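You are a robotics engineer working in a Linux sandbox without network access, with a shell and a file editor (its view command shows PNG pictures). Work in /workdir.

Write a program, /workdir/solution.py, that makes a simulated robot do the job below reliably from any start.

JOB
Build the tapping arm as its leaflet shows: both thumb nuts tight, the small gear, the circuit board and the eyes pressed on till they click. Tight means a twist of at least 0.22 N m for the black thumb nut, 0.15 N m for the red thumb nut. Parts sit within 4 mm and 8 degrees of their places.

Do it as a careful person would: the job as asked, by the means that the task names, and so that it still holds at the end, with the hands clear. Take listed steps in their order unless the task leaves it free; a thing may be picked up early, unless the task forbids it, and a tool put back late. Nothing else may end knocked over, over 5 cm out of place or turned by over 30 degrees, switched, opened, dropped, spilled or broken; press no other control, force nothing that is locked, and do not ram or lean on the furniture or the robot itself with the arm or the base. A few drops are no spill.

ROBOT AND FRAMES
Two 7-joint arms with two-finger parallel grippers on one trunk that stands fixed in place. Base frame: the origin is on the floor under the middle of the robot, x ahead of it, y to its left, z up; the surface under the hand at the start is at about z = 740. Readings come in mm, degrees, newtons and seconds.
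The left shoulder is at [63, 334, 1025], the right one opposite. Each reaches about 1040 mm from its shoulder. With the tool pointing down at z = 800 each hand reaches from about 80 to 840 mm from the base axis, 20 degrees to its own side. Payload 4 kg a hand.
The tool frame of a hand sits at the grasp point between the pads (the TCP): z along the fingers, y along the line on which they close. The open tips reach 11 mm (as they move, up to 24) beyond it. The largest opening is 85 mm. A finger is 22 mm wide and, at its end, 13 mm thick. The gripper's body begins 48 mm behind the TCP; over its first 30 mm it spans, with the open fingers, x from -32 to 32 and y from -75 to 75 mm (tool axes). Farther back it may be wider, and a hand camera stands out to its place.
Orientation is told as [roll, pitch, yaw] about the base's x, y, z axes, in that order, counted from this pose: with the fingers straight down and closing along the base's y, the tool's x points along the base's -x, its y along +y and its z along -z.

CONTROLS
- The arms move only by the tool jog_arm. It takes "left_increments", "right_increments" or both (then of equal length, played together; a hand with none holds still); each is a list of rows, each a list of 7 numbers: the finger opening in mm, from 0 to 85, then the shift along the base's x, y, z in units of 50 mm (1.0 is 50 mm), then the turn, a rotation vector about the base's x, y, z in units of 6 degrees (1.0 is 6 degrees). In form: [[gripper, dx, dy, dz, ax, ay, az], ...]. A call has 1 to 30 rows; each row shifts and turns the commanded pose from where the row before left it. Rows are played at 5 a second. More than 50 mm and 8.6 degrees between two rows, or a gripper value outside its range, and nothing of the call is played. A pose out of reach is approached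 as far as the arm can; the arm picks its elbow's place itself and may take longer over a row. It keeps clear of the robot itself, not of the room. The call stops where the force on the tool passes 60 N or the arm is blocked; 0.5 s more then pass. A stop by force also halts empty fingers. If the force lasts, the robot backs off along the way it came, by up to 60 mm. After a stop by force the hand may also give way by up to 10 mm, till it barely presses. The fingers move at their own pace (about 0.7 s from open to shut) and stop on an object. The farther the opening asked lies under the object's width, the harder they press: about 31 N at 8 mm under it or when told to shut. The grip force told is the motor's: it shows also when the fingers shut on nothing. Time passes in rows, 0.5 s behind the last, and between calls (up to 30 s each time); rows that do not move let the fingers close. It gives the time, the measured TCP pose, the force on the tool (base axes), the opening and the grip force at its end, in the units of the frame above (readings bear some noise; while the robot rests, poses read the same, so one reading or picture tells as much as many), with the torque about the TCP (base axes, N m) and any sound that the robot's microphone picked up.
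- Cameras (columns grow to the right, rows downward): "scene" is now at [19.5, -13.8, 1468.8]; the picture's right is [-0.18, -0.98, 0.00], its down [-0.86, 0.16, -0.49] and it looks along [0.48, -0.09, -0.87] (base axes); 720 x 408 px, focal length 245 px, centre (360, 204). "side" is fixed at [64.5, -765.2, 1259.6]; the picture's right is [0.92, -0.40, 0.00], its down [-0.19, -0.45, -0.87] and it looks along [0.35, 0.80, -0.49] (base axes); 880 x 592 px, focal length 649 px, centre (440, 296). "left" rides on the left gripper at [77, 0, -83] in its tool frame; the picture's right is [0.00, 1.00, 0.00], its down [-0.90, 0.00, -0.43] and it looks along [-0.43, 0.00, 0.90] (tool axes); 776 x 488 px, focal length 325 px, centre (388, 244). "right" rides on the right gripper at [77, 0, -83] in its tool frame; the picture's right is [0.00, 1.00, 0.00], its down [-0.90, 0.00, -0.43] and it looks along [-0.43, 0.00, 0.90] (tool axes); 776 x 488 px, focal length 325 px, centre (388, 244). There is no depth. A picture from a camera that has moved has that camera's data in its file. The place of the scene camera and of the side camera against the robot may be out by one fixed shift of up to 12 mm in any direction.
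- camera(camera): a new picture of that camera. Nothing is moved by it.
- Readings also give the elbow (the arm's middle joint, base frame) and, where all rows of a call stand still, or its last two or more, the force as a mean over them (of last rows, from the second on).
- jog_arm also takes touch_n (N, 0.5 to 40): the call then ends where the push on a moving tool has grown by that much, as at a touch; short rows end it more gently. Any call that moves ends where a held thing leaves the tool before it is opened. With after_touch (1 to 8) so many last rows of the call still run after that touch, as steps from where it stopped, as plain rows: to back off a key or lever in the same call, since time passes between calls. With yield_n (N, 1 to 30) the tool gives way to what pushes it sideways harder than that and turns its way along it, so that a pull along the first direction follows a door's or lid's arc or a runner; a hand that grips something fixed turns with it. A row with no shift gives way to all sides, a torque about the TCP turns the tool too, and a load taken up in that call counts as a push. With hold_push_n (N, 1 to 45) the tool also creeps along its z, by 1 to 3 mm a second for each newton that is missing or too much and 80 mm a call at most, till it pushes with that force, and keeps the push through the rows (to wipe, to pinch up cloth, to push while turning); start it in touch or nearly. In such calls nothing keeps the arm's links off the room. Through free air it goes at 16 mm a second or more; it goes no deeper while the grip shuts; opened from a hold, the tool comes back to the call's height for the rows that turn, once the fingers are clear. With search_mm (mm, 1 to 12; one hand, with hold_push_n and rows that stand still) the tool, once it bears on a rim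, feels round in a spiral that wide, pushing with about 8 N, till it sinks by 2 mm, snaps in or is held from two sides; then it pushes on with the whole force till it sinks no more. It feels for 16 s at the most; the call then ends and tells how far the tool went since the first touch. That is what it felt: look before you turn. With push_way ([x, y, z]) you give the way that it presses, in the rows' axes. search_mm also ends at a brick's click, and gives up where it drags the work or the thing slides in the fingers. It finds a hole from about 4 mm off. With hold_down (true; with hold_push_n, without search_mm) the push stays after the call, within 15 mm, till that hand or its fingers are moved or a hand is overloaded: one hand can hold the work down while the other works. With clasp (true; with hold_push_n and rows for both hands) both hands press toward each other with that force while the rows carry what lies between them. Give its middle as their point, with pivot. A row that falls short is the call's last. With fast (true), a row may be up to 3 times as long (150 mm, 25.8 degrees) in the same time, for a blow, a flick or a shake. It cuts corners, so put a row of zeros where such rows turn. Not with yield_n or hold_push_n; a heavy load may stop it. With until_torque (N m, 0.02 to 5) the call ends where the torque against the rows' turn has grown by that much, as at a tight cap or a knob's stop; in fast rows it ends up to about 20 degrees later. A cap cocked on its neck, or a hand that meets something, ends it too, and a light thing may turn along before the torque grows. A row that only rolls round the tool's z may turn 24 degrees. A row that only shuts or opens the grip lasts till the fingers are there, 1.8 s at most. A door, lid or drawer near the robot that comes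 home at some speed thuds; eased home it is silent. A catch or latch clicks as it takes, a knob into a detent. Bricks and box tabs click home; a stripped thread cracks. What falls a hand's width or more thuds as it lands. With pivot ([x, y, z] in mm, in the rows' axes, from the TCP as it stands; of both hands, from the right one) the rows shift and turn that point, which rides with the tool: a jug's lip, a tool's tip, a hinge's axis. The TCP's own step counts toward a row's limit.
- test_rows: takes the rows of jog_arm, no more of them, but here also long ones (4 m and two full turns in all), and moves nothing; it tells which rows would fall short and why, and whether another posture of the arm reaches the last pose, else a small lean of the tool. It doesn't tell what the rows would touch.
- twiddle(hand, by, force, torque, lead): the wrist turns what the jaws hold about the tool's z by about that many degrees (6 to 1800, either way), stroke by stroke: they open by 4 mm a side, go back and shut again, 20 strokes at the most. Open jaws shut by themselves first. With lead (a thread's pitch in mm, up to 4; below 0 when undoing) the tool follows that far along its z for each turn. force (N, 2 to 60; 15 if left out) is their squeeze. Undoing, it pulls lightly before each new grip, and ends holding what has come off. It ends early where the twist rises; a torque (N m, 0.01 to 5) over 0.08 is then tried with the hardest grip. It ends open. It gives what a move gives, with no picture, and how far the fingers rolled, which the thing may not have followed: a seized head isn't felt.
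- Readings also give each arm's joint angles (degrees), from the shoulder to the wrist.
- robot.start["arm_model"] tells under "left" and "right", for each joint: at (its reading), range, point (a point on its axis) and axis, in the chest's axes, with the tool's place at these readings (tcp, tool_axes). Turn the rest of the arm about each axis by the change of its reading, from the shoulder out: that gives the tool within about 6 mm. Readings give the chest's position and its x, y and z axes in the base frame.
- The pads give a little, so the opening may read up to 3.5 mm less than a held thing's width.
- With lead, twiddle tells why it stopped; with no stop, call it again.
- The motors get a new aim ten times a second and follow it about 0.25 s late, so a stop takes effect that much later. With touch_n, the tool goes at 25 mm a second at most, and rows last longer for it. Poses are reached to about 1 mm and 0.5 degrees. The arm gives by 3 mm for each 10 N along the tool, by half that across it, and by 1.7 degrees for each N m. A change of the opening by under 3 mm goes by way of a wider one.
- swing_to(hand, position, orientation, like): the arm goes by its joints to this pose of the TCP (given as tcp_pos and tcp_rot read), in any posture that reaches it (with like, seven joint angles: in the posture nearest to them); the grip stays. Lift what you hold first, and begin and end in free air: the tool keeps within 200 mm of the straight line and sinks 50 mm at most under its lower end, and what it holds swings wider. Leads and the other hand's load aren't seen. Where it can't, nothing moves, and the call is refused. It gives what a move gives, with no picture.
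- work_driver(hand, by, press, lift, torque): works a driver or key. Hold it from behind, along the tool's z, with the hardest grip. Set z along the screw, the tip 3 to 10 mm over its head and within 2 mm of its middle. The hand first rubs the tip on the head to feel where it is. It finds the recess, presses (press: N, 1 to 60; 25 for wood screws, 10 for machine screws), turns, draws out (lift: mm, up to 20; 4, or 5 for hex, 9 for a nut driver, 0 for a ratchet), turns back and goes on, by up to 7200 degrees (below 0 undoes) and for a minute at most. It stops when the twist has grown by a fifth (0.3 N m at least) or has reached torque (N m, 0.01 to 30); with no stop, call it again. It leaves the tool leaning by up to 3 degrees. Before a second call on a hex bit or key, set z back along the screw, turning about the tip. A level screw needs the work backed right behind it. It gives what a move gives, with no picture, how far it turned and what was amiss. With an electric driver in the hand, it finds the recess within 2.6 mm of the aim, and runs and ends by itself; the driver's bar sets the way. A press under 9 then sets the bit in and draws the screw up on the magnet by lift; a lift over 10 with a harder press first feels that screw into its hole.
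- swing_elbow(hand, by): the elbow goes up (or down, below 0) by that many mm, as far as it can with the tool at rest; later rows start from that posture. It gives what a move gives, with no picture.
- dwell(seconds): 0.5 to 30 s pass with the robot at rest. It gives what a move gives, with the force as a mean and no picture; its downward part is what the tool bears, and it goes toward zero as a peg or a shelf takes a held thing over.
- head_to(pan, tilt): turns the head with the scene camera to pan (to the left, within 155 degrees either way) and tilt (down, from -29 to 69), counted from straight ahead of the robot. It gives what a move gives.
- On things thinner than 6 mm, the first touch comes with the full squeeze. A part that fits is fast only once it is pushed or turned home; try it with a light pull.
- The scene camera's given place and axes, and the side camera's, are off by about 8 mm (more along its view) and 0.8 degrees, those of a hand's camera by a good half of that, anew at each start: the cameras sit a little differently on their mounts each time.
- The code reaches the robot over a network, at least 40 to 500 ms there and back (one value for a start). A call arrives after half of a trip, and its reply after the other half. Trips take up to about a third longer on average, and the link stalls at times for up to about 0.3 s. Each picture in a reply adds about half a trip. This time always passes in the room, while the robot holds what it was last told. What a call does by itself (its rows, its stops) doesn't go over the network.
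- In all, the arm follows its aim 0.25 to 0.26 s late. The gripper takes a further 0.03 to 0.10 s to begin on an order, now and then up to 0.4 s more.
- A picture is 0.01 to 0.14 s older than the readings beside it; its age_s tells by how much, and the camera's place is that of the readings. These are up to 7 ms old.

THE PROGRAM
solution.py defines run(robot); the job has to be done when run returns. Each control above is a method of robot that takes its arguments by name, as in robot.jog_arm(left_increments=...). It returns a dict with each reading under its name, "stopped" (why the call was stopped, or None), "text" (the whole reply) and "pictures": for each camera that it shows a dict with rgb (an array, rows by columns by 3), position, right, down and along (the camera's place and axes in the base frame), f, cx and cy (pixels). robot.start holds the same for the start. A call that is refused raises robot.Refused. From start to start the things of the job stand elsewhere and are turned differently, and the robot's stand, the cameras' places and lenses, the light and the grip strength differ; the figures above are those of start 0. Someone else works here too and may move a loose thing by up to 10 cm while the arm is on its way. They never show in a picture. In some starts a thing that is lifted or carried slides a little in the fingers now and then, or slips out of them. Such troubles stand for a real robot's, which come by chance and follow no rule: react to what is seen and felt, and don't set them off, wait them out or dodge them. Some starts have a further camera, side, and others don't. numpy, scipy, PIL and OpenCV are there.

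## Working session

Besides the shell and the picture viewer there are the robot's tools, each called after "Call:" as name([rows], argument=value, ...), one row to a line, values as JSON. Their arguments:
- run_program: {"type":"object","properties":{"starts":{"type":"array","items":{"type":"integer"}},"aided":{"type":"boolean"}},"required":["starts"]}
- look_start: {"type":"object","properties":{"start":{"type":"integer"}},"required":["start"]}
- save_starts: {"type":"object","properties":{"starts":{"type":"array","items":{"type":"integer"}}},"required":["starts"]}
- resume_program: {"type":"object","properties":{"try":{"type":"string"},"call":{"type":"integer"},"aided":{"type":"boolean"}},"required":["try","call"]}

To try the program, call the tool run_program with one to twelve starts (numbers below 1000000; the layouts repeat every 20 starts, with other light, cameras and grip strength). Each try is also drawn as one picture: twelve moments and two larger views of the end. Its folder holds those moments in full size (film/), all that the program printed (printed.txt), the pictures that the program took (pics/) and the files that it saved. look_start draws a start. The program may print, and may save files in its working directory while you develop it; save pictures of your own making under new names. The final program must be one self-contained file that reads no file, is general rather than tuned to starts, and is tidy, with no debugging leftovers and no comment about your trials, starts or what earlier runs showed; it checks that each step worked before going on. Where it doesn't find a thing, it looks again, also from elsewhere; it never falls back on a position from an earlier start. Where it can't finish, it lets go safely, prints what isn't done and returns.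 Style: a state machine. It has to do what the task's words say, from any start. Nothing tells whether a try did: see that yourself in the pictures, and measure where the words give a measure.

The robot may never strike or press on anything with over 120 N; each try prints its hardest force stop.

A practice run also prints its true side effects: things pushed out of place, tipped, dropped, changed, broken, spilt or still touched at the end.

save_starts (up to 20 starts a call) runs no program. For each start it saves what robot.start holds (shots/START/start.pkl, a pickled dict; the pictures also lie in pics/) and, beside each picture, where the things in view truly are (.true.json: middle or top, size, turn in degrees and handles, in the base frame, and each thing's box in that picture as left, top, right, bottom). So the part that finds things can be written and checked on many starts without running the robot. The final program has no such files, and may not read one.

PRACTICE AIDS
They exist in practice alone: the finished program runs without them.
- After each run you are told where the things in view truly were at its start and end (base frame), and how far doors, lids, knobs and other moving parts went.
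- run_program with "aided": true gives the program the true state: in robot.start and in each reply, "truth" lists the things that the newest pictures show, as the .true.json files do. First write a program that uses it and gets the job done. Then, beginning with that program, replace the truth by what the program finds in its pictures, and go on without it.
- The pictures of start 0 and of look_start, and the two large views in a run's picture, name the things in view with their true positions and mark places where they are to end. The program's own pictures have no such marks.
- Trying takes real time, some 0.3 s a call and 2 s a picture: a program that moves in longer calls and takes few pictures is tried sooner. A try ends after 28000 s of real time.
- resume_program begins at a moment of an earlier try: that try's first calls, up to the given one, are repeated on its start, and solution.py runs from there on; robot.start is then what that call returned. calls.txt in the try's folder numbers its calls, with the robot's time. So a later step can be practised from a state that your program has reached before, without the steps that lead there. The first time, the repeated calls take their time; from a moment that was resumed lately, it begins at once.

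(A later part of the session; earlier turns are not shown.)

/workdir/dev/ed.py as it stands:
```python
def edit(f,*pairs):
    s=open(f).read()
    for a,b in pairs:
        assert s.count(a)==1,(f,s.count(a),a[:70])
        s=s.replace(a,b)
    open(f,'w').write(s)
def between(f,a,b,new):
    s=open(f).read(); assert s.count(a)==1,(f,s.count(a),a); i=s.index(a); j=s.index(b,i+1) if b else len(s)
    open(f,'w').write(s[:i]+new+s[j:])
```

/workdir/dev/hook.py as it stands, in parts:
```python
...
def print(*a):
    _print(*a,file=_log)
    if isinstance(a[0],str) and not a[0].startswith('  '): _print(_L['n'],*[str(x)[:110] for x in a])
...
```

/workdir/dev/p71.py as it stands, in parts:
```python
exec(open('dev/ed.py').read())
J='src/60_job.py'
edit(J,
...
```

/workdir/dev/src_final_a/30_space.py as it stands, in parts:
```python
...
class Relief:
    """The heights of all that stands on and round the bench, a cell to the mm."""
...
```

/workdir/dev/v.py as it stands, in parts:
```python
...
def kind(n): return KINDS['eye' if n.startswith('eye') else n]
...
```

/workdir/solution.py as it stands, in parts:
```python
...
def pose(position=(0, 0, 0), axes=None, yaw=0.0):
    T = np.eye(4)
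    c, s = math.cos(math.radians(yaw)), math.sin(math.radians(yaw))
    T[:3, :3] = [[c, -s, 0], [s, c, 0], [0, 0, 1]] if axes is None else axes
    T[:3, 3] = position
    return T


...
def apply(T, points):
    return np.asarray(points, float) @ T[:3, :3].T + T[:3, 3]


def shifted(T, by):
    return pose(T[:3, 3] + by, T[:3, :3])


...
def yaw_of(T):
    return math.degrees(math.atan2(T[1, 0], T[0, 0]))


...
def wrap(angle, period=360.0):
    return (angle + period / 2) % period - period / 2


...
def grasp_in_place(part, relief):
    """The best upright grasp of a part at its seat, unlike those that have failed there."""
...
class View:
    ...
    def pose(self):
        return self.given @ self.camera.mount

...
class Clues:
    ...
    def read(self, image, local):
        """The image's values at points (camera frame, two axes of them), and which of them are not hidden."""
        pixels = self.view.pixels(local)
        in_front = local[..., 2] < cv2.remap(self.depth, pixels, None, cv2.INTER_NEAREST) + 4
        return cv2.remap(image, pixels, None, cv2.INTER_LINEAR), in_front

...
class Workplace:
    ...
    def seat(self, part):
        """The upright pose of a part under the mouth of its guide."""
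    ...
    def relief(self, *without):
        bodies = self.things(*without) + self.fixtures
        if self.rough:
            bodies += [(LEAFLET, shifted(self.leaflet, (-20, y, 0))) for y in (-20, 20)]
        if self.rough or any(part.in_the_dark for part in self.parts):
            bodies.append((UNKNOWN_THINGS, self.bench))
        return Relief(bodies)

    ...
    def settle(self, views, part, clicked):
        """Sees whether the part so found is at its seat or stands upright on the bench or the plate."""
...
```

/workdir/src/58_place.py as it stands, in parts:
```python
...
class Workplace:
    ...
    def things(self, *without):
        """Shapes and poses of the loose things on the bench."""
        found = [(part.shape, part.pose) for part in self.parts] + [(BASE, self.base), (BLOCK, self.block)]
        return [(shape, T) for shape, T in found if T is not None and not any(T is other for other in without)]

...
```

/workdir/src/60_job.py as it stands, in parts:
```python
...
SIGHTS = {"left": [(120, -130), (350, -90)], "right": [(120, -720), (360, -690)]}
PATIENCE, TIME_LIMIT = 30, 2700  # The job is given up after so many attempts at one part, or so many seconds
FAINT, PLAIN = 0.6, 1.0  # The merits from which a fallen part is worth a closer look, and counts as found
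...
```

Call:
run_program(starts=[103])

```text
start 103: the program ran to its end; ended at 826 s after 298 calls; force stops 0; side effects: none; picture: runs/025_start103/film.png
truly, at the start (base frame, mm): arm base middle [355.0, -110.0, 786.0], turned -90.0 degrees; blue motor middle [252.0, 190.0, 759.0], turned -16.0 degrees; yellow battery middle [283.0, 139.0, 749.0], turned 4.0 degrees; orange spacer middle [254.0, 237.0, 754.0], turned 70.0 degrees; big white gear middle [254.0, 66.0, 745.0], turned 90.0 degrees; teal upper arm middle [414.0, -358.0, 759.0], turned -96.0 degrees; brass ring middle [439.0, 129.0, 744.0], turned 48.0 degrees; white forearm middle [301.0, -293.0, 750.0], turned -177.0 degrees; purple tapper middle [355.0, -440.0, 790.0], turned -90.0 degrees; small red gear middle [627.0, 194.0, 746.0], turned -49.0 degrees; green circuit board middle [360.0, 106.0, 746.0], turned -100.0 degrees; black thumb nut middle [350.0, -381.0, 747.0], turned 9.0 degrees; red thumb nut middle [556.0, -379.0, 746.0], turned -53.0 degrees; googly eye middle [461.0, -217.0, 747.0], turned -12.0 degrees; googly eye middle [410.0, -260.0, 747.0], turned 67.0 degrees; leaflet middle [592.0, -110.0, 873.0], turned -90.0 degrees
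truly, at the end (base frame, mm): arm base middle [353.0, -110.0, 786.0], turned -90.0 degrees; blue motor middle [336.0, -46.0, 777.0], turned -90.0 degrees; yellow battery middle [313.0, -122.0, 767.0], turned 90.0 degrees; orange spacer middle [374.0, -45.0, 772.0], turned -21.0 degrees; big white gear middle [373.0, -45.0, 792.0], turned 92.0 degrees; teal upper arm middle [373.0, -100.0, 816.0], turned -90.0 degrees; brass ring middle [373.0, -45.0, 815.0], turned 47.0 degrees; white forearm middle [301.0, -293.0, 750.0], turned -177.0 degrees; purple tapper middle [355.0, -440.0, 790.0], turned -90.0 degrees; small red gear middle [336.0, -46.0, 793.0], turned -45.0 degrees; green circuit board middle [400.0, -190.0, 764.0], turned -90.0 degrees; black thumb nut middle [373.0, -45.0, 827.0], turned -34.0 degrees; googly eye middle [461.0, -217.0, 747.0], turned -12.0 degrees; googly eye middle [410.0, -260.0, 747.0], turned 67.0 degrees; leaflet middle [592.0, -110.0, 873.0], turned -90.0 degrees; magnifying glass middle [320.0, 770.0, 829.0], turned -86.0 degrees
, -69.8] None
    clock: 644.9 / left_tcp_pos: [259.9, 617.3, 1098.2] / left_tcp_rot: [0.0, 0.3, 99.9] / left_ft_force: [0.2, 0.5, -0.3] / left_mean force: [0.15, -0.04, -0.06] / left_torque: [0.0, -0.02, 0.01] / left_width: 32.5 / left_finger_force: 0.0 / left_joint angles: [57.3, -24.1, 86.3, 92.9, 23.8, 88.9, 108.3] / left_elbow: [
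TW 707 {'hand': 'right', 'by': 720, 'torque': 0.3, 'lead': 1.25} 720.0 | None | [372.9, -44.9, 851.0] [-1.4, -1.5, 134.7] 51.0 [0.3, -0.3, 0.5] [55.7, 29.8, 20.7, 109.2, -17.4, 42.7, -70.2] None
    clock: 707.1 / left_tcp_pos: [259.9, 617.3, 1098.2] / left_tcp_rot: [0.0, 0.3, 99.9] / left_ft_force: [0.7, -0.4, 0.2] / left_mean force: [0.03, 0.18, 0.04] / left_torque: [-0.06, -0.01, 0.0] / left_width: 32.5 / left_finger_force: 0.1 / left_joint angles: [57.3, -24.2, 86.2, 92.9, 23.9, 89.0, 108.2] / left_elbow: [-
TW 772 {'hand': 'right', 'by': 720, 'torque': 0.3, 'lead': 1.25} 511.0 | None | [373.9, -45.7, 840.5] [1.3, 0.3, -16.5] 50.7 [-0.6, 0.4, 0.6] [88.6, 65.5, 91.7, 110.5, -67.7, 83.5, -175.5] None
    clock: 771.7 / left_tcp_pos: [259.9, 617.3, 1098.2] / left_tcp_rot: [0.0, 0.3, 99.9] / left_ft_force: [-0.1, -0.3, -0.2] / left_mean force: [0.15, 0.12, -0.07] / left_torque: [-0.02, -0.04, 0.01] / left_width: 32.5 / left_finger_force: 0.1 / left_joint angles: [57.3, -24.2, 86.2, 92.9, 23.9, 89.0, 108.2] / left_elbow
TW 811 {'hand': 'right', 'by': 720, 'torque': 0.3, 'lead': 1.25} 249.0 | the twist at the wrist rose to the torque asked for | [373.7, -45.6, 839.4] [-1.1, -1.0, 139.3] 49.7 [-1.0, 0.0, 0.2] [71.8, 36.2, 45.1, 110.1, -36.3, 47.9, -47.6] None
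    clock: 811.4 / left_tcp_pos: [259.9, 617.3, 1098.2] / left_tcp_rot: [0.0, 0.3, 99.9] / left_ft_force: [0.3, 0.1, 0.9] / left_mean force: [0.13, -0.07, 0.02] / left_torque: [-0.01, 0.01, 0.01] / left_width: 32.5 / left_finger_force: 0.1 / left_joint angles: [57.3, -24.2, 86.2, 92.9, 23.9, 89.0, 108.2] / left_elbow: [-
TW 824 {'hand': 'right', 'by': 720, 'torque': 0.3, 'lead': 1.25} 1.0 | the twist at the wrist rose to the torque asked for | [373.9, -45.9, 839.7] [-0.6, -0.8, 133.5] 48.8 [0.0, 0.0, -0.1] [72.5, 36.7, 46.2, 109.6, -36.4, 48.8, -53.4] None
    clock: 823.6 / left_tcp_pos: [259.9, 617.3, 1098.2] / left_tcp_rot: [0.0, 0.3, 99.9] / left_ft_force: [0.1, -0.4, 0.1] / left_mean force: [-0.01, -0.11, -0.12] / left_torque: [-0.01, 0.0, 0.01] / left_width: 32.5 / left_finger_force: 0.0 / left_joint angles: [57.3, -24.2, 86.2, 92.9, 23.9, 89.0, 108.2] / left_elbow:
```

```bash
cd /workdir; cat runs/025*/printed.txt | cut -c1-700
```

```text
approach: a part is not where it was
T0 right [373.3 -45.3 853.2 135.3  -1.6] [-0.7, -1.6, 135.3] [62.7, 31.3, 31.2, 108.6, -24.3, 46.1, -62.8] 34.0 7.54235058158622
TW 645 {'hand': 'right', 'by': 720, 'torque': 0.3, 'lead': 1.25} 720.0 | None | [373.1, -45.5, 852.0] [-1.5, -1.5, 134.9] 51.0 [-0.3, -0.4, 0.3] [55.9, 29.6, 21.0, 109.2, -17.6, 42.9, -69.8] None
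    clock: 644.9 / left_tcp_pos: [259.9, 617.3, 1098.2] / left_tcp_rot: [0.0, 0.3, 99.9] / left_ft_force: [0.2, 0.5, -0.3] / left_mean force: [0.15, -0.04, -0.06] / left_torque: [0.0, -0.02, 0.01] / left_width: 32.5 / left_finger_force: 0.0 / left_joint angles: [57.3, -24.1, 86.3, 92.9, 23.8, 88.9, 108.3] / left_elbow: [
TW 707 {'hand': 'right', 'by': 720, 'torque': 0.3, 'lead': 1.25} 720.0 | None | [372.9, -44.9, 851.0] [-1.4, -1.5, 134.7] 51.0 [0.3, -0.3, 0.5] [55.7, 29.8, 20.7, 109.2, -17.4, 42.7, -70.2] None
    clock: 707.1 / left_tcp_pos: [259.9, 617.3, 1098.2] / left_tcp_rot: [0.0, 0.3, 99.9] / left_ft_force: [0.7, -0.4, 0.2] / left_mean force: [0.03, 0.18, 0.04] / left_torque: [-0.06, -0.01, 0.0] / left_width: 32.5 / left_finger_force: 0.1 / left_joint angles: [57.3, -24.2, 86.2, 92.9, 23.9, 89.0, 108.2] / left_elbow: [-
TW 772 {'hand': 'right', 'by': 720, 'torque': 0.3, 'lead': 1.25} 511.0 | None | [373.9, -45.7, 840.5] [1.3, 0.3, -16.5] 50.7 [-0.6, 0.4, 0.6] [88.6, 65.5, 91.7, 110.5, -67.7, 83.5, -175.5] None
    clock: 771.7 / left_tcp_pos: [259.9, 617.3, 1098.2] / left_tcp_rot: [0.0, 0.3, 99.9] / left_ft_force: [-0.1, -0.3, -0.2] / left_mean force: [0.15, 0.12, -0.07] / left_torque: [-0.02, -0.04, 0.01] / left_width: 32.5 / left_finger_force: 0.1 / left_joint angles: [57.3, -24.2, 86.2, 92.9, 23.9, 89.0, 108.2] / left_elbow
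TW 811 {'hand': 'right', 'by': 720, 'torque': 0.3, 'lead': 1.25} 249.0 | the twist at the wrist rose to the torque asked for | [373.7, -45.6, 839.4] [-1.1, -1.0, 139.3] 49.7 [-1.0, 0.0, 0.2] [71.8, 36.2, 45.1, 110.1, -36.3, 47.9, -47.6] None
    clock: 811.4 / left_tcp_pos: [259.9, 617.3, 1098.2] / left_tcp_rot: [0.0, 0.3, 99.9] / left_ft_force: [0.3, 0.1, 0.9] / left_mean force: [0.13, -0.07, 0.02] / left_torque: [-0.01, 0.01, 0.01] / left_width: 32.5 / left_finger_force: 0.1 / left_joint angles: [57.3, -24.2, 86.2, 92.9, 23.9, 89.0, 108.2] / left_elbow: [-
TW 824 {'hand': 'right', 'by': 720, 'torque': 0.3, 'lead': 1.25} 1.0 | the twist at the wrist rose to the torque asked for | [373.9, -45.9, 839.7] [-0.6, -0.8, 133.5] 48.8 [0.0, 0.0, -0.1] [72.5, 36.7, 46.2, 109.6, -36.4, 48.8, -53.4] None
    clock: 823.6 / left_tcp_pos: [259.9, 617.3, 1098.2] / left_tcp_rot: [0.0, 0.3, 99.9] / left_ft_force: [0.1, -0.4, 0.1] / left_mean force: [-0.01, -0.11, -0.12] / left_torque: [-0.01, 0.0, 0.01] / left_width: 32.5 / left_finger_force: 0.0 / left_joint angles: [57.3, -24.2, 86.2, 92.9, 23.9, 89.0, 108.2] / left_elbow: 
```

```bash
cd /workdir; python - <<'EOF'
exec(open('dev/ed.py').read())
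edit('src/60_job.py',("PATIENCE, TIME_LIMIT = 30, 2700","PATIENCE, TIME_LIMIT = 30, 1800"))
EOF
python dev/mk.py; cp solution.py dev/final_b.py; grep -c "_logged\|nut_in_doubt" solution.py; awk 'length>120' solution.py
timeout 25 python - <<'EOF'
import numpy as np, solution as S
pl=S.Workplace(); pl.rough=False
pl.base=S.pose((355,-110,740),yaw=-90); pl.bench=S.pose((170,290,740)); pl.leaflet=S.pose((592,-110,740),yaw=-90)
for p in pl.parts:
    p.pose=pl.seat(p); p.fitted=True
    if p.step.thread:
        g=S.grasp_in_place(p,pl.relief(p.pose)); print(p.name,g.side,round(g.cost,2),g.place.round(1),g.opening)
        p.failures.append(g); g=S.grasp_in_place(p,pl.relief(p.pose)); print('  2nd',g.side,round(g.cost,2),g.place.round(1))
        p.fitted=False; p.askew=True; p.pose=S.shifted(p.pose,(0,0,p.step.thread)); pl.settle([],p,False); print('  settle',p.fitted,p.loose,p.askew)
EOF
```

```text
2488 lines
0
black nut left inf [375.  -45.  846.2 270.    0. ] 42.0
  2nd left inf [375.  -45.  846.2 270.    0. ]
  settle True True False
red nut left inf [ 375.  -155.   851.9  270.     0. ] 34.0
  2nd left inf [ 375.  -155.   851.9  270.     0. ]
  settle True True False
```

```bash
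cd /workdir; timeout 25 python - <<'EOF'
import numpy as np, solution as S
pl=S.Workplace(); pl.rough=False
pl.base=S.pose((355,-110,740),yaw=-90); pl.bench=S.pose((170,290,740))
pl.leaflet=S.shifted(pl.bench,(385,-380,0))
for p in pl.parts: p.pose=S.pose((900,600,740))
for p in pl.parts:
    p.pose=pl.seat(p); p.fitted=True
    if p.step.thread:
        for name,r in (('things',S.Relief(pl.things(p.pose))),('all',pl.relief(p.pose))):
            p.failures=[]
            g=S.grasp_in_place(p,r); print(p.name,name,g.side,round(g.cost,2),g.place.round(1))
            p.failures.append(g); g=S.grasp_in_place(p,r); print('  2nd',g.side,round(g.cost,2),g.place.round(1))
EOF
```

```text
black nut things left 0.25 [375.  -45.  846.2   0.    0. ]
  2nd left 0.25 [375.  -45.  846.2  60.    0. ]
black nut all left 0.25 [375.  -45.  846.2   0.    0. ]
  2nd left 0.25 [375.  -45.  846.2  60.    0. ]
red nut things left 0.25 [ 375.  -155.   851.9    0.     0. ]
  2nd left 0.25 [ 375.  -155.   851.9   60.     0. ]
red nut all left 0.25 [ 375.  -155.   851.9    0.     0. ]
  2nd left 0.25 [ 375.  -155.   851.9   60.     0. ]
```

Call:
run_program(starts=[120,123,124,125,126,127,128,129,130,131])

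```text
start 120: the program ran to its end; ended at 1263 s after 429 calls; force stops 0; side effects: none; picture: runs/026_start120/film.png
truly, at the start (base frame, mm): arm base middle [318.0, 41.0, 786.0], turned -90.0 degrees; blue motor middle [435.0, 98.0, 759.0], turned 27.0 degrees; yellow battery middle [401.0, 212.0, 749.0], turned -44.0 degrees; orange spacer middle [343.0, 232.0, 754.0], turned -46.0 degrees; big white gear middle [277.0, 256.0, 745.0], turned -91.0 degrees; teal upper arm middle [596.0, -256.0, 759.0], turned -3.0 degrees; brass ring middle [433.0, 274.0, 744.0], turned -157.0 degrees; white forearm middle [368.0, -178.0, 750.0], turned -69.0 degrees; purple tapper middle [355.0, -290.0, 790.0], turned -90.0 degrees; small red gear middle [363.0, 343.0, 746.0], turned 51.0 degrees; green circuit board middle [487.0, 336.0, 746.0], turned -126.0 degrees; black thumb nut middle [273.0, -295.0, 747.0], turned 57.0 degrees; red thumb nut middle [294.0, -383.0, 746.0], turned 86.0 degrees; googly eye middle [446.0, -149.0, 747.0], turned 105.0 degrees; googly eye middle [271.0, -119.0, 747.0], turned -23.0 degrees; lid middle [450.0, 620.0, 908.0], turned -95.0 degrees
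truly, at the end (base frame, mm): arm base middle [318.0, 42.0, 786.0], turned -90.0 degrees; blue motor middle [300.0, 107.0, 777.0], turned 90.0 degrees; yellow battery middle [278.0, 30.0, 767.0], turned -90.0 degrees; orange spacer middle [338.0, 106.0, 772.0], turned -51.0 degrees; big white gear middle [338.0, 107.0, 792.0], turned -88.0 degrees; teal upper arm middle [338.0, 52.0, 816.0], turned -90.0 degrees; brass ring middle [338.0, 107.0, 815.0], turned -157.0 degrees; white forearm middle [309.0, -26.0, 821.0], turned -141.0 degrees; purple tapper middle [280.0, -50.0, 804.0], turned -83.0 degrees; small red gear middle [300.0, 107.0, 793.0], turned 54.0 degrees; green circuit board middle [365.0, -38.0, 764.0], turned -90.0 degrees; black thumb nut middle [338.0, 107.0, 827.0], turned 45.0 degrees; red thumb nut middle [337.0, -3.0, 831.0], turned 78.0 degrees; googly eye middle [313.0, -44.0, 832.0], turned 99.0 degrees; googly eye middle [292.0, -18.0, 832.0], turned -44.0 degrees; lid middle [450.0, 620.0, 908.0], turned -95.0 degrees
take: the jaws did not close on the red nut
approach: a part is not where it was
The tapping arm is built.

start 123: the program ran to its end; ended at 1283 s after 486 calls; force stops 0; side effects: none; picture: runs/026_start123/film.png
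truly, at the start (base frame, mm): arm base middle [355.0, -110.0, 786.0], turned -90.0 degrees; blue motor middle [252.0, 190.0, 759.0], turned -16.0 degrees; yellow battery middle [283.0, 139.0, 749.0], turned 4.0 degrees; orange spacer middle [254.0, 237.0, 754.0], turned 70.0 degrees; big white gear middle [254.0, 66.0, 745.0], turned 90.0 degrees; teal upper arm middle [414.0, -358.0, 759.0], turned -96.0 degrees; brass ring middle [439.0, 128.0, 744.0], turned 48.0 degrees; white forearm middle [301.0, -294.0, 750.0], turned -177.0 degrees; purple tapper middle [355.0, -440.0, 790.0], turned -90.0 degrees; small red gear middle [627.0, 194.0, 746.0], turned -49.0 degrees; green circuit board middle [360.0, 106.0, 746.0], turned -101.0 degrees; black thumb nut middle [350.0, -381.0, 747.0], turned 9.0 degrees; red thumb nut middle [555.0, -379.0, 746.0], turned -53.0 degrees; googly eye middle [461.0, -217.0, 747.0], turned -12.0 degrees; googly eye middle [410.0, -260.0, 747.0], turned 67.0 degrees; leaflet middle [592.0, -110.0, 873.0], turned -90.0 degrees
truly, at the end (base frame, mm): arm base middle [356.0, -110.0, 786.0], turned -90.0 degrees; blue motor middle [338.0, -45.0, 777.0], turned -90.0 degrees; yellow battery middle [315.0, -123.0, 767.0], turned 90.0 degrees; orange spacer middle [376.0, -46.0, 772.0], turned -9.0 degrees; big white gear middle [376.0, -46.0, 792.0], turned 91.0 degrees; teal upper arm middle [376.0, -101.0, 816.0], turned -91.0 degrees; brass ring middle [376.0, -45.0, 815.0], turned 38.0 degrees; white forearm middle [345.0, -177.0, 821.0], turned -146.0 degrees; purple tapper middle [314.0, -198.0, 804.0], turned -79.0 degrees; small red gear middle [338.0, -45.0, 793.0], turned -77.0 degrees; green circuit board middle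 [402.0, -190.0, 764.0], turned -90.0 degrees; black thumb nut middle [376.0, -45.0, 827.0], turned -5.0 degrees; red thumb nut middle [375.0, -156.0, 831.0], turned -70.0 degrees; googly eye middle [329.0, -167.0, 832.0], turned 67.0 degrees; googly eye middle [348.0, -195.0, 832.0], turned 132.0 degrees; lid middle [450.0, 470.0, 908.0], turned -95.0 degrees
take: the jaws did not close on the small gear
approach: a part is not where it was
The tapping arm is built.

start 124: the program ran to its end; ended at 1305 s after 466 calls; force stops 0; side effects: none; picture: runs/026_start124/film.png
truly, at the start (base frame, mm): arm base middle [505.0, -10.0, 786.0], turned -90.0 degrees; blue motor middle [610.0, 45.0, 759.0], turned -152.0 degrees; yellow battery middle [572.0, 327.0, 749.0], turned -98.0 degrees; orange spacer middle [483.0, 163.0, 754.0], turned 1.0 degrees; big white gear middle [493.0, 269.0, 745.0], turned -175.0 degrees; teal upper arm middle [392.0, 64.0, 759.0], turned 96.0 degrees; brass ring middle [715.0, 290.0, 744.0], turned -23.0 degrees; white forearm middle [539.0, -232.0, 750.0], turned 58.0 degrees; purple tapper middle [505.0, -340.0, 790.0], turned -90.0 degrees; small red gear middle [541.0, 162.0, 746.0], turned -66.0 degrees; green circuit board middle [424.0, 302.0, 746.0], turned 96.0 degrees; black thumb nut middle [448.0, -212.0, 747.0], turned 98.0 degrees; red thumb nut middle [401.0, -331.0, 746.0], turned 86.0 degrees; googly eye middle [416.0, -406.0, 747.0], turned 105.0 degrees; googly eye middle [570.0, -378.0, 747.0], turned -6.0 degrees; lid middle [600.0, 570.0, 908.0], turned -95.0 degrees
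truly, at the end (base frame, mm): arm base middle [505.0, -10.0, 786.0], turned -90.0 degrees; blue motor middle [488.0, 55.0, 777.0], turned -91.0 degrees; yellow battery middle [465.0, -23.0, 767.0], turned -90.0 degrees; orange spacer middle [525.0, 55.0, 772.0], turned -6.0 degrees; big white gear middle [525.0, 55.0, 792.0], turned -175.0 degrees; teal upper arm middle [525.0, 1.0, 816.0], turned -90.0 degrees; brass ring middle [525.0, 56.0, 815.0], turned -25.0 degrees; white forearm middle [494.0, -76.0, 821.0], turned -144.0 degrees; purple tapper middle [464.0, -98.0, 804.0], turned -84.0 degrees; small red gear middle [488.0, 55.0, 793.0], turned -69.0 degrees; green circuit board middle [552.0, -90.0, 764.0], turned 90.0 degrees; black thumb nut middle [525.0, 55.0, 827.0], turned 88.0 degrees; red thumb nut middle [524.0, -54.0, 831.0], turned 74.0 degrees; googly eye middle [498.0, -94.0, 832.0], turned 114.0 degrees; googly eye middle [478.0, -67.0, 832.0], turned -32.0 degrees; lid middle [600.0, 570.0, 908.0], turned -95.0 degrees
carry: stopped in row 9 (left hand): the held thing left the tool; the commanded pose is now the measured one
The tapping arm is built.

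start 125: the program ran to its end; ended at 1144 s after 390 calls; force stops 0; side effects: none; picture: runs/026_start125/film.png
truly, at the start (base frame, mm): arm base middle [355.0, 40.0, 786.0], turned -90.0 degrees; blue motor middle [354.0, 293.0, 759.0], turned 103.0 degrees; yellow battery middle [237.0, 56.0, 749.0], turned -92.0 degrees; orange spacer middle [463.0, 64.0, 754.0], turned 126.0 degrees; big white gear middle [497.0, 377.0, 745.0], turned -99.0 degrees; teal upper arm middle [440.0, -328.0, 759.0], turned -69.0 degrees; brass ring middle [414.0, 224.0, 744.0], turned -26.0 degrees; white forearm middle [320.0, -201.0, 750.0], turned -5.0 degrees; purple tapper middle [355.0, -290.0, 790.0], turned -90.0 degrees; small red gear middle [267.0, 254.0, 746.0], turned -11.0 degrees; green circuit board middle [340.0, 216.0, 746.0], turned 14.0 degrees; black thumb nut middle [230.0, -23.0, 747.0], turned -56.0 degrees; red thumb nut middle [303.0, -349.0, 746.0], turned 116.0 degrees; googly eye middle [591.0, -265.0, 747.0], turned 34.0 degrees; googly eye middle [402.0, -147.0, 747.0], turned -32.0 degrees; leaflet middle [592.0, 40.0, 873.0], turned -90.0 degrees
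truly, at the end (base frame, mm): arm base middle [355.0, 40.0, 786.0], turned -90.0 degrees; blue motor middle [338.0, 105.0, 777.0], turned 90.0 degrees; yellow battery middle [315.0, 28.0, 767.0], turned -90.0 degrees; orange spacer middle [375.0, 105.0, 772.0], turned 126.0 degrees; big white gear middle [375.0, 106.0, 792.0], turned -172.0 degrees; teal upper arm middle [375.0, 50.0, 816.0], turned -91.0 degrees; brass ring middle [375.0, 105.0, 815.0], turned -26.0 degrees; white forearm middle [345.0, -28.0, 821.0], turned -142.0 degrees; purple tapper middle [315.0, -51.0, 804.0], turned -83.0 degrees; small red gear middle [338.0, 105.0, 793.0], turned -8.0 degrees; green circuit board middle [401.0, -40.0, 764.0], turned 90.0 degrees; black thumb nut middle [375.0, 105.0, 827.0], turned -79.0 degrees; red thumb nut middle [374.0, -5.0, 831.0], turned 109.0 degrees; googly eye middle [328.0, -19.0, 832.0], turned 86.0 degrees; googly eye middle [349.0, -46.0, 832.0], turned -39.0 degrees; lid middle [450.0, 620.0, 908.0], turned -95.0 degrees
The tapping arm is built.

start 126: the program ran to its end; ended at 1828 s after 657 calls; force stops 0; side effects: none; picture: runs/026_start126/film.png
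truly, at the start (base frame, mm): arm base middle [440.0, 9.0, 786.0], turned -81.0 degrees; blue motor middle [663.0, 283.0, 759.0], turned -72.0 degrees; yellow battery middle [450.0, 300.0, 749.0], turned 152.0 degrees; orange spacer middle [307.0, 230.0, 754.0], turned 169.0 degrees; big white gear middle [307.0, 159.0, 745.0], turned 102.0 degrees; teal upper arm middle [512.0, -351.0, 759.0], turned 18.0 degrees; brass ring middle [464.0, 192.0, 744.0], turned -131.0 degrees; white forearm middle [456.0, -209.0, 750.0], turned -79.0 degrees; purple tapper middle [405.0, -340.0, 790.0], turned -90.0 degrees; small red gear middle [377.0, 212.0, 746.0], turned -100.0 degrees; green circuit board middle [376.0, 294.0, 746.0], turned 75.0 degrees; black thumb nut middle [377.0, -229.0, 747.0], turned 32.0 degrees; red thumb nut middle [385.0, -445.0, 746.0], turned -149.0 degrees; googly eye middle [304.0, -155.0, 747.0], turned 49.0 degrees; googly eye middle [314.0, -328.0, 747.0], turned -98.0 degrees; lid middle [500.0, 570.0, 908.0], turned -95.0 degrees
truly, at the end (base frame, mm): arm base middle [439.0, 9.0, 786.0], turned -81.0 degrees; blue motor middle [412.0, 70.0, 777.0], turned -81.0 degrees; yellow battery middle [402.0, -10.0, 767.0], turned 99.0 degrees; orange spacer middle [449.0, 76.0, 772.0], turned 178.0 degrees; big white gear middle [449.0, 76.0, 792.0], turned 108.0 degrees; teal upper arm middle [458.0, 22.0, 816.0], turned -81.0 degrees; brass ring middle [448.0, 76.0, 815.0], turned 1.0 degrees; white forearm middle [440.0, -59.0, 821.0], turned -135.0 degrees; purple tapper middle [414.0, -85.0, 804.0], turned -93.0 degrees; small red gear middle [412.0, 70.0, 793.0], turned -112.0 degrees; green circuit board middle [498.0, -63.0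, 764.0], turned 99.0 degrees; black thumb nut middle [449.0, 76.0, 827.0], turned 5.0 degrees; red thumb nut middle [466.0, -33.0, 831.0], turned -167.0 degrees; googly eye middle [419.0, -226.0, 747.0], turned 51.0 degrees; googly eye middle [447.0, -76.0, 832.0], turned -99.0 degrees; lid middle [500.0, 570.0, 908.0], turned -95.0 degrees
approach: a part is not where it was
carry: stopped in row 12 (left hand): the held thing left the tool; the commanded pose is now the measured one
rescue: no hand can take the eye
choose: the eye does not go on
Not done: eye

start 127: the program ran to its end; ended at 1247 s after 475 calls; force stops 0; side effects: none; picture: runs/026_start127/film.png
truly, at the start (base frame, mm): arm base middle [355.0, -60.0, 786.0], turned -90.0 degrees; blue motor middle [308.0, 265.0, 759.0], turned -25.0 degrees; yellow battery middle [406.0, 215.0, 749.0], turned -54.0 degrees; orange spacer middle [245.0, -132.0, 754.0], turned 136.0 degrees; big white gear middle [240.0, 11.0, 745.0], turned -77.0 degrees; teal upper arm middle [447.0, -330.0, 759.0], turned -100.0 degrees; brass ring middle [333.0, 143.0, 744.0], turned 8.0 degrees; white forearm middle [352.0, -252.0, 750.0], turned -94.0 degrees; purple tapper middle [355.0, -390.0, 790.0], turned -90.0 degrees; small red gear middle [432.0, 139.0, 746.0], turned -136.0 degrees; green circuit board middle [564.0, 196.0, 746.0], turned 11.0 degrees; black thumb nut middle [415.0, -451.0, 747.0], turned 129.0 degrees; red thumb nut middle [377.0, -342.0, 746.0], turned 157.0 degrees; googly eye middle [434.0, -215.0, 747.0], turned -159.0 degrees; googly eye middle [275.0, -219.0, 747.0], turned 113.0 degrees; leaflet middle [592.0, -60.0, 873.0], turned -90.0 degrees
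truly, at the end (base frame, mm): arm base middle [352.0, -61.0, 786.0], turned -89.0 degrees; blue motor middle [334.0, 3.0, 777.0], turned -89.0 degrees; yellow battery middle [312.0, -74.0, 767.0], turned -89.0 degrees; orange spacer middle [372.0, 4.0, 772.0], turned 134.0 degrees; big white gear middle [371.0, 4.0, 792.0], turned -79.0 degrees; teal upper arm middle [373.0, -50.0, 816.0], turned -89.0 degrees; brass ring middle [372.0, 5.0, 815.0], turned 8.0 degrees; white forearm middle [343.0, -127.0, 821.0], turned -145.0 degrees; purple tapper middle [313.0, -149.0, 804.0], turned -83.0 degrees; small red gear middle [334.0, 3.0, 793.0], turned -142.0 degrees; green circuit board middle [401.0, -140.0, 764.0], turned 91.0 degrees; black thumb nut middle [371.0, 4.0, 827.0], turned 107.0 degrees; red thumb nut middle [373.0, -105.0, 831.0], turned 135.0 degrees; googly eye middle [347.0, -145.0, 832.0], turned -140.0 degrees; googly eye middle [327.0, -117.0, 832.0], turned 103.0 degrees; lid middle [450.0, 520.0, 908.0], turned -95.0 degrees
take: the jaws did not close on the board
approach: a part is not where it was
The tapping arm is built.

start 128: the program ran to its end; ended at 1200 s after 424 calls; force stops 0; side effects: none; picture: runs/026_start128/film.png
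truly, at the start (base frame, mm): arm base middle [418.0, -67.0, 786.0], turned -91.0 degrees; blue motor middle [289.0, 22.0, 759.0], turned -14.0 degrees; yellow battery middle [539.0, 196.0, 749.0], turned 40.0 degrees; orange spacer middle [469.0, 106.0, 754.0], turned 168.0 degrees; big white gear middle [404.0, 213.0, 745.0], turned 29.0 degrees; teal upper arm middle [614.0, -387.0, 759.0], turned -10.0 degrees; brass ring middle [300.0, 144.0, 744.0], turned -179.0 degrees; white forearm middle [461.0, -357.0, 750.0], turned -83.0 degrees; purple tapper middle [405.0, -440.0, 790.0], turned -90.0 degrees; small red gear middle [541.0, 251.0, 746.0], turned 88.0 degrees; green circuit board middle [564.0, 130.0, 746.0], turned 7.0 degrees; black thumb nut middle [388.0, -546.0, 747.0], turned 134.0 degrees; red thumb nut middle [367.0, -285.0, 746.0], turned -42.0 degrees; googly eye middle [388.0, -363.0, 747.0], turned 7.0 degrees; googly eye middle [338.0, -226.0, 747.0], turned 105.0 degrees; lid middle [500.0, 470.0, 908.0], turned -95.0 degrees
truly, at the end (base frame, mm): arm base middle [418.0, -67.0, 786.0], turned -90.0 degrees; blue motor middle [401.0, -1.0, 777.0], turned -90.0 degrees; yellow battery middle [378.0, -78.0, 767.0], turned 90.0 degrees; orange spacer middle [438.0, -2.0, 772.0], turned 169.0 degrees; big white gear middle [438.0, -1.0, 792.0], turned 76.0 degrees; teal upper arm middle [437.0, -56.0, 816.0], turned -91.0 degrees; brass ring middle [438.0, -2.0, 815.0], turned -179.0 degrees; white forearm middle [406.0, -133.0, 821.0], turned -144.0 degrees; purple tapper middle [376.0, -155.0, 804.0], turned -85.0 degrees; small red gear middle [401.0, -1.0, 793.0], turned 34.0 degrees; green circuit board middle [464.0, -147.0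, 764.0], turned -91.0 degrees; black thumb nut middle [438.0, -2.0, 827.0], turned 112.0 degrees; red thumb nut middle [436.0, -111.0, 831.0], turned -56.0 degrees; googly eye middle [390.0, -124.0, 832.0], turned 12.0 degrees; googly eye middle [410.0, -151.0, 832.0], turned 65.0 degrees; magnifying glass middle [370.0, 770.0, 829.0], turned -86.0 degrees
The tapping arm is built.

start 129: the program ran to its end; ended at 1108 s after 405 calls; force stops 0; side effects: none; picture: runs/026_start129/film.png
truly, at the start (base frame, mm): arm base middle [497.0, 57.0, 786.0], turned -90.0 degrees; blue motor middle [599.0, 344.0, 759.0], turned -148.0 degrees; yellow battery middle [346.0, 122.0, 749.0], turned -111.0 degrees; orange spacer middle [384.0, 216.0, 754.0], turned 29.0 degrees; big white gear middle [522.0, 260.0, 745.0], turned 11.0 degrees; teal upper arm middle [646.0, -291.0, 759.0], turned 99.0 degrees; brass ring middle [355.0, 362.0, 744.0], turned -72.0 degrees; white forearm middle [375.0, -177.0, 750.0], turned 81.0 degrees; purple tapper middle [455.0, -290.0, 790.0], turned -90.0 degrees; small red gear middle [415.0, 278.0, 746.0], turned 164.0 degrees; green circuit board middle [334.0, 277.0, 746.0], turned 53.0 degrees; black thumb nut middle [469.0, -397.0, 747.0], turned -42.0 degrees; red thumb nut middle [480.0, -219.0, 746.0], turned -5.0 degrees; googly eye middle [550.0, -293.0, 747.0], turned 41.0 degrees; googly eye middle [521.0, -137.0, 747.0], turned 139.0 degrees; lid middle [550.0, 620.0, 908.0], turned -95.0 degrees
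truly, at the end (base frame, mm): arm base middle [497.0, 57.0, 786.0], turned -90.0 degrees; blue motor middle [480.0, 122.0, 777.0], turned 91.0 degrees; yellow battery middle [457.0, 44.0, 767.0], turned -90.0 degrees; orange spacer middle [518.0, 121.0, 772.0], turned 29.0 degrees; big white gear middle [518.0, 122.0, 792.0], turned -1.0 degrees; teal upper arm middle [517.0, 67.0, 816.0], turned -90.0 degrees; brass ring middle [518.0, 121.0, 815.0], turned -68.0 degrees; white forearm middle [487.0, -10.0, 821.0], turned -144.0 degrees; purple tapper middle [457.0, -32.0, 804.0], turned -84.0 degrees; small red gear middle [480.0, 122.0, 793.0], turned 159.0 degrees; green circuit board middle [544.0, -23.0, 764.0], turned 89.0 degrees; black thumb nut middle [517.0, 122.0, 827.0], turned -65.0 degrees; red thumb nut middle [517.0, 12.0, 831.0], turned -10.0 degrees; googly eye middle [491.0, -28.0, 832.0], turned 47.0 degrees; googly eye middle [471.0, -1.0, 832.0], turned 115.0 degrees; lid middle [550.0, 620.0, 908.0], turned -95.0 degrees
take: the jaws did not close on the battery
approach: a part is not where it was
The tapping arm is built.

start 130: the program ran to its end; ended at 1154 s after 443 calls; force stops 0; side effects: none; picture: runs/026_start130/film.png
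truly, at the start (base frame, mm): arm base middle [425.0, -41.0, 786.0], turned -90.0 degrees; blue motor middle [526.0, 148.0, 759.0], turned 96.0 degrees; yellow battery middle [362.0, 209.0, 749.0], turned -89.0 degrees; orange spacer middle [322.0, -48.0, 754.0], turned -83.0 degrees; big white gear middle [447.0, 169.0, 745.0], turned 28.0 degrees; teal upper arm middle [544.0, -280.0, 759.0], turned -92.0 degrees; brass ring middle [487.0, 239.0, 744.0], turned 137.0 degrees; white forearm middle [469.0, -255.0, 750.0], turned 89.0 degrees; purple tapper middle [455.0, -390.0, 790.0], turned -90.0 degrees; small red gear middle [617.0, 270.0, 746.0], turned -135.0 degrees; green circuit board middle [544.0, -26.0, 746.0], turned -178.0 degrees; black thumb nut middle [551.0, -147.0, 747.0], turned -65.0 degrees; red thumb nut middle [352.0, -249.0, 746.0], turned -105.0 degrees; googly eye middle [640.0, -414.0, 747.0], turned -159.0 degrees; googly eye middle [411.0, -266.0, 747.0], turned 171.0 degrees; leaflet middle [692.0, -60.0, 873.0], turned -90.0 degrees
truly, at the end (base frame, mm): arm base middle [425.0, -41.0, 786.0], turned -90.0 degrees; blue motor middle [408.0, 24.0, 777.0], turned 90.0 degrees; yellow battery middle [385.0, -53.0, 767.0], turned -90.0 degrees; orange spacer middle [445.0, 24.0, 772.0], turned -83.0 degrees; big white gear middle [445.0, 24.0, 792.0], turned 31.0 degrees; teal upper arm middle [445.0, -31.0, 816.0], turned -91.0 degrees; brass ring middle [445.0, 24.0, 815.0], turned 143.0 degrees; white forearm middle [414.0, -108.0, 821.0], turned -144.0 degrees; purple tapper middle [384.0, -130.0, 804.0], turned -86.0 degrees; small red gear middle [408.0, 24.0, 793.0], turned -164.0 degrees; green circuit board middle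 [472.0, -121.0, 764.0], turned -90.0 degrees; black thumb nut middle [445.0, 24.0, 827.0], turned -79.0 degrees; red thumb nut middle [444.0, -86.0, 831.0], turned -117.0 degrees; googly eye middle [418.0, -126.0, 832.0], turned 131.0 degrees; googly eye middle [398.0, -98.0, 832.0], turned 174.0 degrees; lid middle [550.0, 520.0, 908.0], turned -95.0 degrees
carry: stopped in row 23 (left hand): the held thing left the tool; the commanded pose is now the measured one
take: the jaws did not close on the ring
approach: a part is not where it was
The tapping arm is built.

start 131: the program ran to its end; ended at 1609 s after 590 calls; force stops 0; side effects: none; picture: runs/026_start131/film.png
truly, at the start (base frame, mm): arm base middle [383.0, 18.0, 786.0], turned -87.0 degrees; blue motor middle [258.0, 265.0, 759.0], turned -93.0 degrees; yellow battery middle [325.0, 234.0, 749.0], turned 174.0 degrees; orange spacer middle [268.0, 342.0, 754.0], turned -104.0 degrees; big white gear middle [405.0, 250.0, 745.0], turned -25.0 degrees; teal upper arm middle [446.0, -233.0, 759.0], turned -95.0 degrees; brass ring middle [283.0, 189.0, 744.0], turned -180.0 degrees; white forearm middle [253.0, -177.0, 750.0], turned 115.0 degrees; purple tapper middle [355.0, -290.0, 790.0], turned -90.0 degrees; small red gear middle [258.0, 52.0, 746.0], turned 148.0 degrees; green circuit board middle [600.0, 315.0, 746.0], turned -90.0 degrees; black thumb nut middle [366.0, -352.0, 747.0], turned -17.0 degrees; red thumb nut middle [273.0, -342.0, 746.0], turned -178.0 degrees; googly eye middle [360.0, -221.0, 747.0], turned -77.0 degrees; googly eye middle [251.0, -265.0, 747.0], turned -106.0 degrees; leaflet middle [592.0, 40.0, 873.0], turned -90.0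 degrees
truly, at the end (base frame, mm): arm base middle [380.0, 18.0, 786.0], turned -86.0 degrees; blue motor middle [359.0, 82.0, 777.0], turned 94.0 degrees; yellow battery middle [341.0, 3.0, 767.0], turned 95.0 degrees; orange spacer middle [395.0, 84.0, 772.0], turned -101.0 degrees; big white gear middle [395.0, 84.0, 792.0], turned -45.0 degrees; teal upper arm middle [399.0, 29.0, 816.0], turned -86.0 degrees; brass ring middle [395.0, 84.0, 815.0], turned 178.0 degrees; white forearm middle [376.0, -51.0, 821.0], turned -137.0 degrees; purple tapper middle [348.0, -77.0, 804.0], turned -90.0 degrees; small red gear middle [359.0, 82.0, 793.0], turned 142.0 degrees; green circuit board middle [433.0, -59.0, 764.0], turned -86.0 degrees; black thumb nut middle [395.0, 84.0, 827.0], turned -30.0 degrees; red thumb nut middle [402.0, -26.0, 831.0], turned 164.0 degrees; googly eye middle [358.0, -44.0, 832.0], turned -79.0 degrees; googly eye middle [382.0, -69.0, 832.0], turned -107.0 degrees; lid middle [450.0, 620.0, 908.0], turned -95.0 degrees
approach: a part is not where it was
find_seat: stopped in row 15 (left hand): the held thing left the tool; the commanded pose is now the measured one
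The tapping arm is built.
```

```bash
cd /workdir; for d in runs/026_*; do echo "== $d"; cat $d/printed.txt | cut -c1-200; grep twiddle $d/calls.txt | awk '{printf "%s ", $2}'; echo; done; cmp solution.py dev/final_b.py && echo same
```

```text
== runs/026_start120
take: the jaws did not close on the red nut
approach: a part is not where it was
The tapping arm is built.
623.8 685.1 746.2 760.2 1043.7 1103.0 1162.0 1174.8 
== runs/026_start123
take: the jaws did not close on the small gear
approach: a part is not where it was
The tapping arm is built.
625.8 686.1 746.2 760.6 950.5 1009.6 1069.6 1081.8 1138.6 1184.2 
== runs/026_start124
carry: stopped in row 9 (left hand): the held thing left the tool; the commanded pose is now the measured one
The tapping arm is built.
677.8 739.0 800.2 814.5 984.9 1044.7 1104.8 1116.8 1176.7 1222.0 
== runs/026_start125
The tapping arm is built.
574.0 634.5 695.0 707.9 912.1 970.9 1031.3 1043.2 
== runs/026_start126
approach: a part is not where it was
carry: stopped in row 12 (left hand): the held thing left the tool; the commanded pose is now the measured one
rescue: no hand can take the eye
choose: the eye does not go on
Not done: eye
734.7 797.3 860.0 872.4 1044.4 1105.0 1165.7 1177.4 
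== runs/026_start127
take: the jaws did not close on the board
approach: a part is not where it was
The tapping arm is built.
630.6 693.1 755.7 769.9 928.1 989.2 1050.0 1061.8 1116.3 1159.7 
== runs/026_start128
The tapping arm is built.
704.5 764.9 825.6 837.7 999.4 1057.7 1115.5 1127.5 
== runs/026_start129
take: the jaws did not close on the battery
approach: a part is not where it was
The tapping arm is built.
614.1 673.6 733.1 755.0 909.5 967.2 1026.0 1038.9 
== runs/026_start130
carry: stopped in row 23 (left hand): the held thing left the tool; the commanded pose is now the measured one
take: the jaws did not close on the ring
approach: a part is not where it was
The tapping arm is built.
648.7 708.6 769.0 781.4 942.6 1001.5 1061.4 1073.3 
== runs/026_start131
approach: a part is not where it was
find_seat: stopped in row 15 (left hand): the held thing left the tool; the commanded pose is now the measured one
The tapping arm is built.
907.1 968.6 1030.3 1044.8 1251.6 1310.5 1370.5 1382.8 1431.2 1477.5 
same
```

```bash
cd /workdir; cat > dev/chk026.py <<'EOF'
import numpy as np, sys
sys.path.insert(0,'.')
import solution as S
# base, motor, small gear, board, battery, spacer, big gear, upper arm, ring, black nut, forearm, tapper, red nut, eye, eye  (x,y,yaw)
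D={
120:[(318,42,-90),(300,107,90),(300,107),(365,-38,-90),(278,30,-90),(338,106),(338,107),(338,52,-90),(338,107),(338,107),(309,-26,-141),(280,-50),(337,-3),(313,-44),(292,-18)],
123:[(356,-110,-90),(338,-45,-90),(338,-45),(402,-190,-90),(315,-123,90),(376,-46),(376,-46),(376,-101,-91),(376,-45),(376,-45),(345,-177,-146),(314,-198),(375,-156),(329,-167),(348,-195)],
124:[(505,-10,-90),(488,55,-91),(488,55),(552,-90,90),(465,-23,-90),(525,55),(525,55),(525,1,-90),(525,56),(525,55),(494,-76,-144),(464,-98),(524,-54),(498,-94),(478,-67)],
125:[(355,40,-90),(338,105,90),(338,105),(401,-40,90),(315,28,-90),(375,105),(375,106),(375,50,-91),(375,105),(375,105),(345,-28,-142),(315,-51),(374,-5),(328,-19),(349,-46)],
126:[(439,9,-81),(412,70,-81),(412,70),(498,-63,99),(402,-10,99),(449,76),(449,76),(458,22,-81),(448,76),(449,76),(440,-59,-135),(414,-85),(466,-33),(419,-226),(447,-76)],
127:[(352,-61,-89),(334,3,-89),(334,3),(401,-140,91),(312,-74,-89),(372,4),(371,4),(373,-50,-89),(372,5),(371,4),(343,-127,-145),(313,-149),(373,-105),(347,-145),(327,-117)],
128:[(418,-67,-90),(401,-1,-90),(401,-1),(464,-147,-91),(378,-78,90),(438,-2),(438,-1),(437,-56,-91),(438,-2),(438,-2),(406,-133,-144),(376,-155),(436,-111),(390,-124),(410,-151)],
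129:[(497,57,-90),(480,122,91),(480,122),(544,-23,89),(457,44,-90),(518,121),(518,122),(517,67,-90),(518,121),(517,122),(487,-10,-144),(457,-32),(517,12),(491,-28),(471,-1)],
130:[(425,-41,-90),(408,24,90),(408,24),(472,-121,-90),(385,-53,-90),(445,24),(445,24),(445,-31,-91),(445,24),(445,24),(414,-108,-144),(384,-130),(444,-86),(418,-126),(398,-98)],
131:[(380,18,-86),(359,82,94),(359,82),(433,-59,-86),(341,3,95),(395,84),(395,84),(399,29,-86),(395,84),(395,84),(376,-51,-137),(348,-77),(402,-26),(358,-44),(382,-69)]}
N=['motor','small gear','board','battery','spacer','big gear','upper arm','ring','black nut','forearm','tapper','red nut','eye','eye']
for k,v in D.items():
    pl=S.Workplace(); pl.base=S.pose((*v[0][:2],740),yaw=v[0][2])
    for p in pl.parts: p.pose=pl.seat(p)
    out=[]
    for n,t in zip(N,v[1:]):
        c=[p for p in pl.parts if p.name==n]
        e=min(np.linalg.norm(S.apply(p.pose,(p.shape.low+p.shape.high)/2)[:2]-t[:2]) for p in c)
        a=abs(S.wrap(t[2]-S.yaw_of(c[0].pose),c[0].kind.period or 360)) if len(t)>2 else 0
        out.append((round(e,1),n,round(a)))
    print(k,'worst mm',[(float(e),n) for e,n,a in sorted(out)[-3:]],'worst deg',max((a,n) for e,n,a in out))
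EOF
timeout 60 python dev/chk026.py; awk '$2>1080 && $2<1190' runs/026_start123/calls.txt | awk '{printf "%s:%s ", $2,$4}'; echo; cmp solution.py dev/final_b.py && echo same; grep -n -i "open(\|truth\|pickle\|debug\|trial \|start [0-9]" solution.py
```

```text
120 worst mm [(1.0, 'spacer'), (1.6, 'eye'), (2.8, 'tapper')] worst deg (2, 'forearm')
123 worst mm [(1.7, 'board'), (2.3, 'eye'), (2.8, 'tapper')] worst deg (3, 'forearm')
124 worst mm [(1.8, 'forearm'), (2.0, 'eye'), (2.2, 'tapper')] worst deg (1, 'motor')
125 worst mm [(1.0, 'red nut'), (1.0, 'tapper'), (1.7, 'board')] worst deg (1, 'upper arm')
126 worst mm [(1.1, 'battery'), (1.2, 'tapper'), (152.1, 'eye')] worst deg (1, 'forearm')
127 worst mm [(1.8, 'eye'), (2.7, 'tapper'), (2.9, 'eye')] worst deg (3, 'forearm')
128 worst mm [(2.6, 'forearm'), (2.7, 'eye'), (2.8, 'tapper')] worst deg (1, 'upper arm')
129 worst mm [(1.0, 'tapper'), (1.4, 'ring'), (1.4, 'spacer')] worst deg (1, 'motor')
130 worst mm [(1.3, 'forearm'), (1.4, 'tapper'), (1.6, 'eye')] worst deg (1, 'upper arm')
131 worst mm [(1.9, 'eye'), (2.2, 'eye'), (2.9, 'tapper')] worst deg (2, 'forearm')
1081.8:twiddle 1082.9:jog_arm 1084.6:jog_arm 1084.7:camera 1085.7:camera 1087.2:test_rows 1088.2:jog_arm 1093.0:jog_arm 1095.9:jog_arm 1097.2:jog_arm 1099.9:jog_arm 1101.6:jog_arm 1103.3:jog_arm 1103.7:test_rows 1104.6:jog_arm 1108.8:jog_arm 1109.3:test_rows 1110.2:jog_arm 1116.9:jog_arm 1118.2:jog_arm 1118.4:camera 1119.5:test_rows 1120.4:jog_arm 1121.7:jog_arm 1122.9:jog_arm 1123.8:jog_arm 1125.5:jog_arm 1126.8:jog_arm 1138.6:twiddle 1139.7:jog_arm 1141.4:jog_arm 1141.5:camera 1143.0:test_rows 1143.8:jog_arm 1147.1:jog_arm 1150.2:jog_arm 1151.7:jog_arm 1154.2:jog_arm 1155.9:jog_arm 1157.6:jog_arm 1158.0:test_rows 1158.8:jog_arm 1161.7:jog_arm 1161.9:camera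 1162.8:test_rows 1163.7:jog_arm 1164.9:jog_arm 1166.2:jog_arm 1167.1:jog_arm 1168.0:jog_arm 1168.9:jog_arm 1170.6:jog_arm 1172.0:jog_arm 1184.2:twiddle 1185.3:jog_arm 1187.0:jog_arm 1187.2:camera 1189.7:test_rows 
same
1169:    for trial in trials if edges else ():
```

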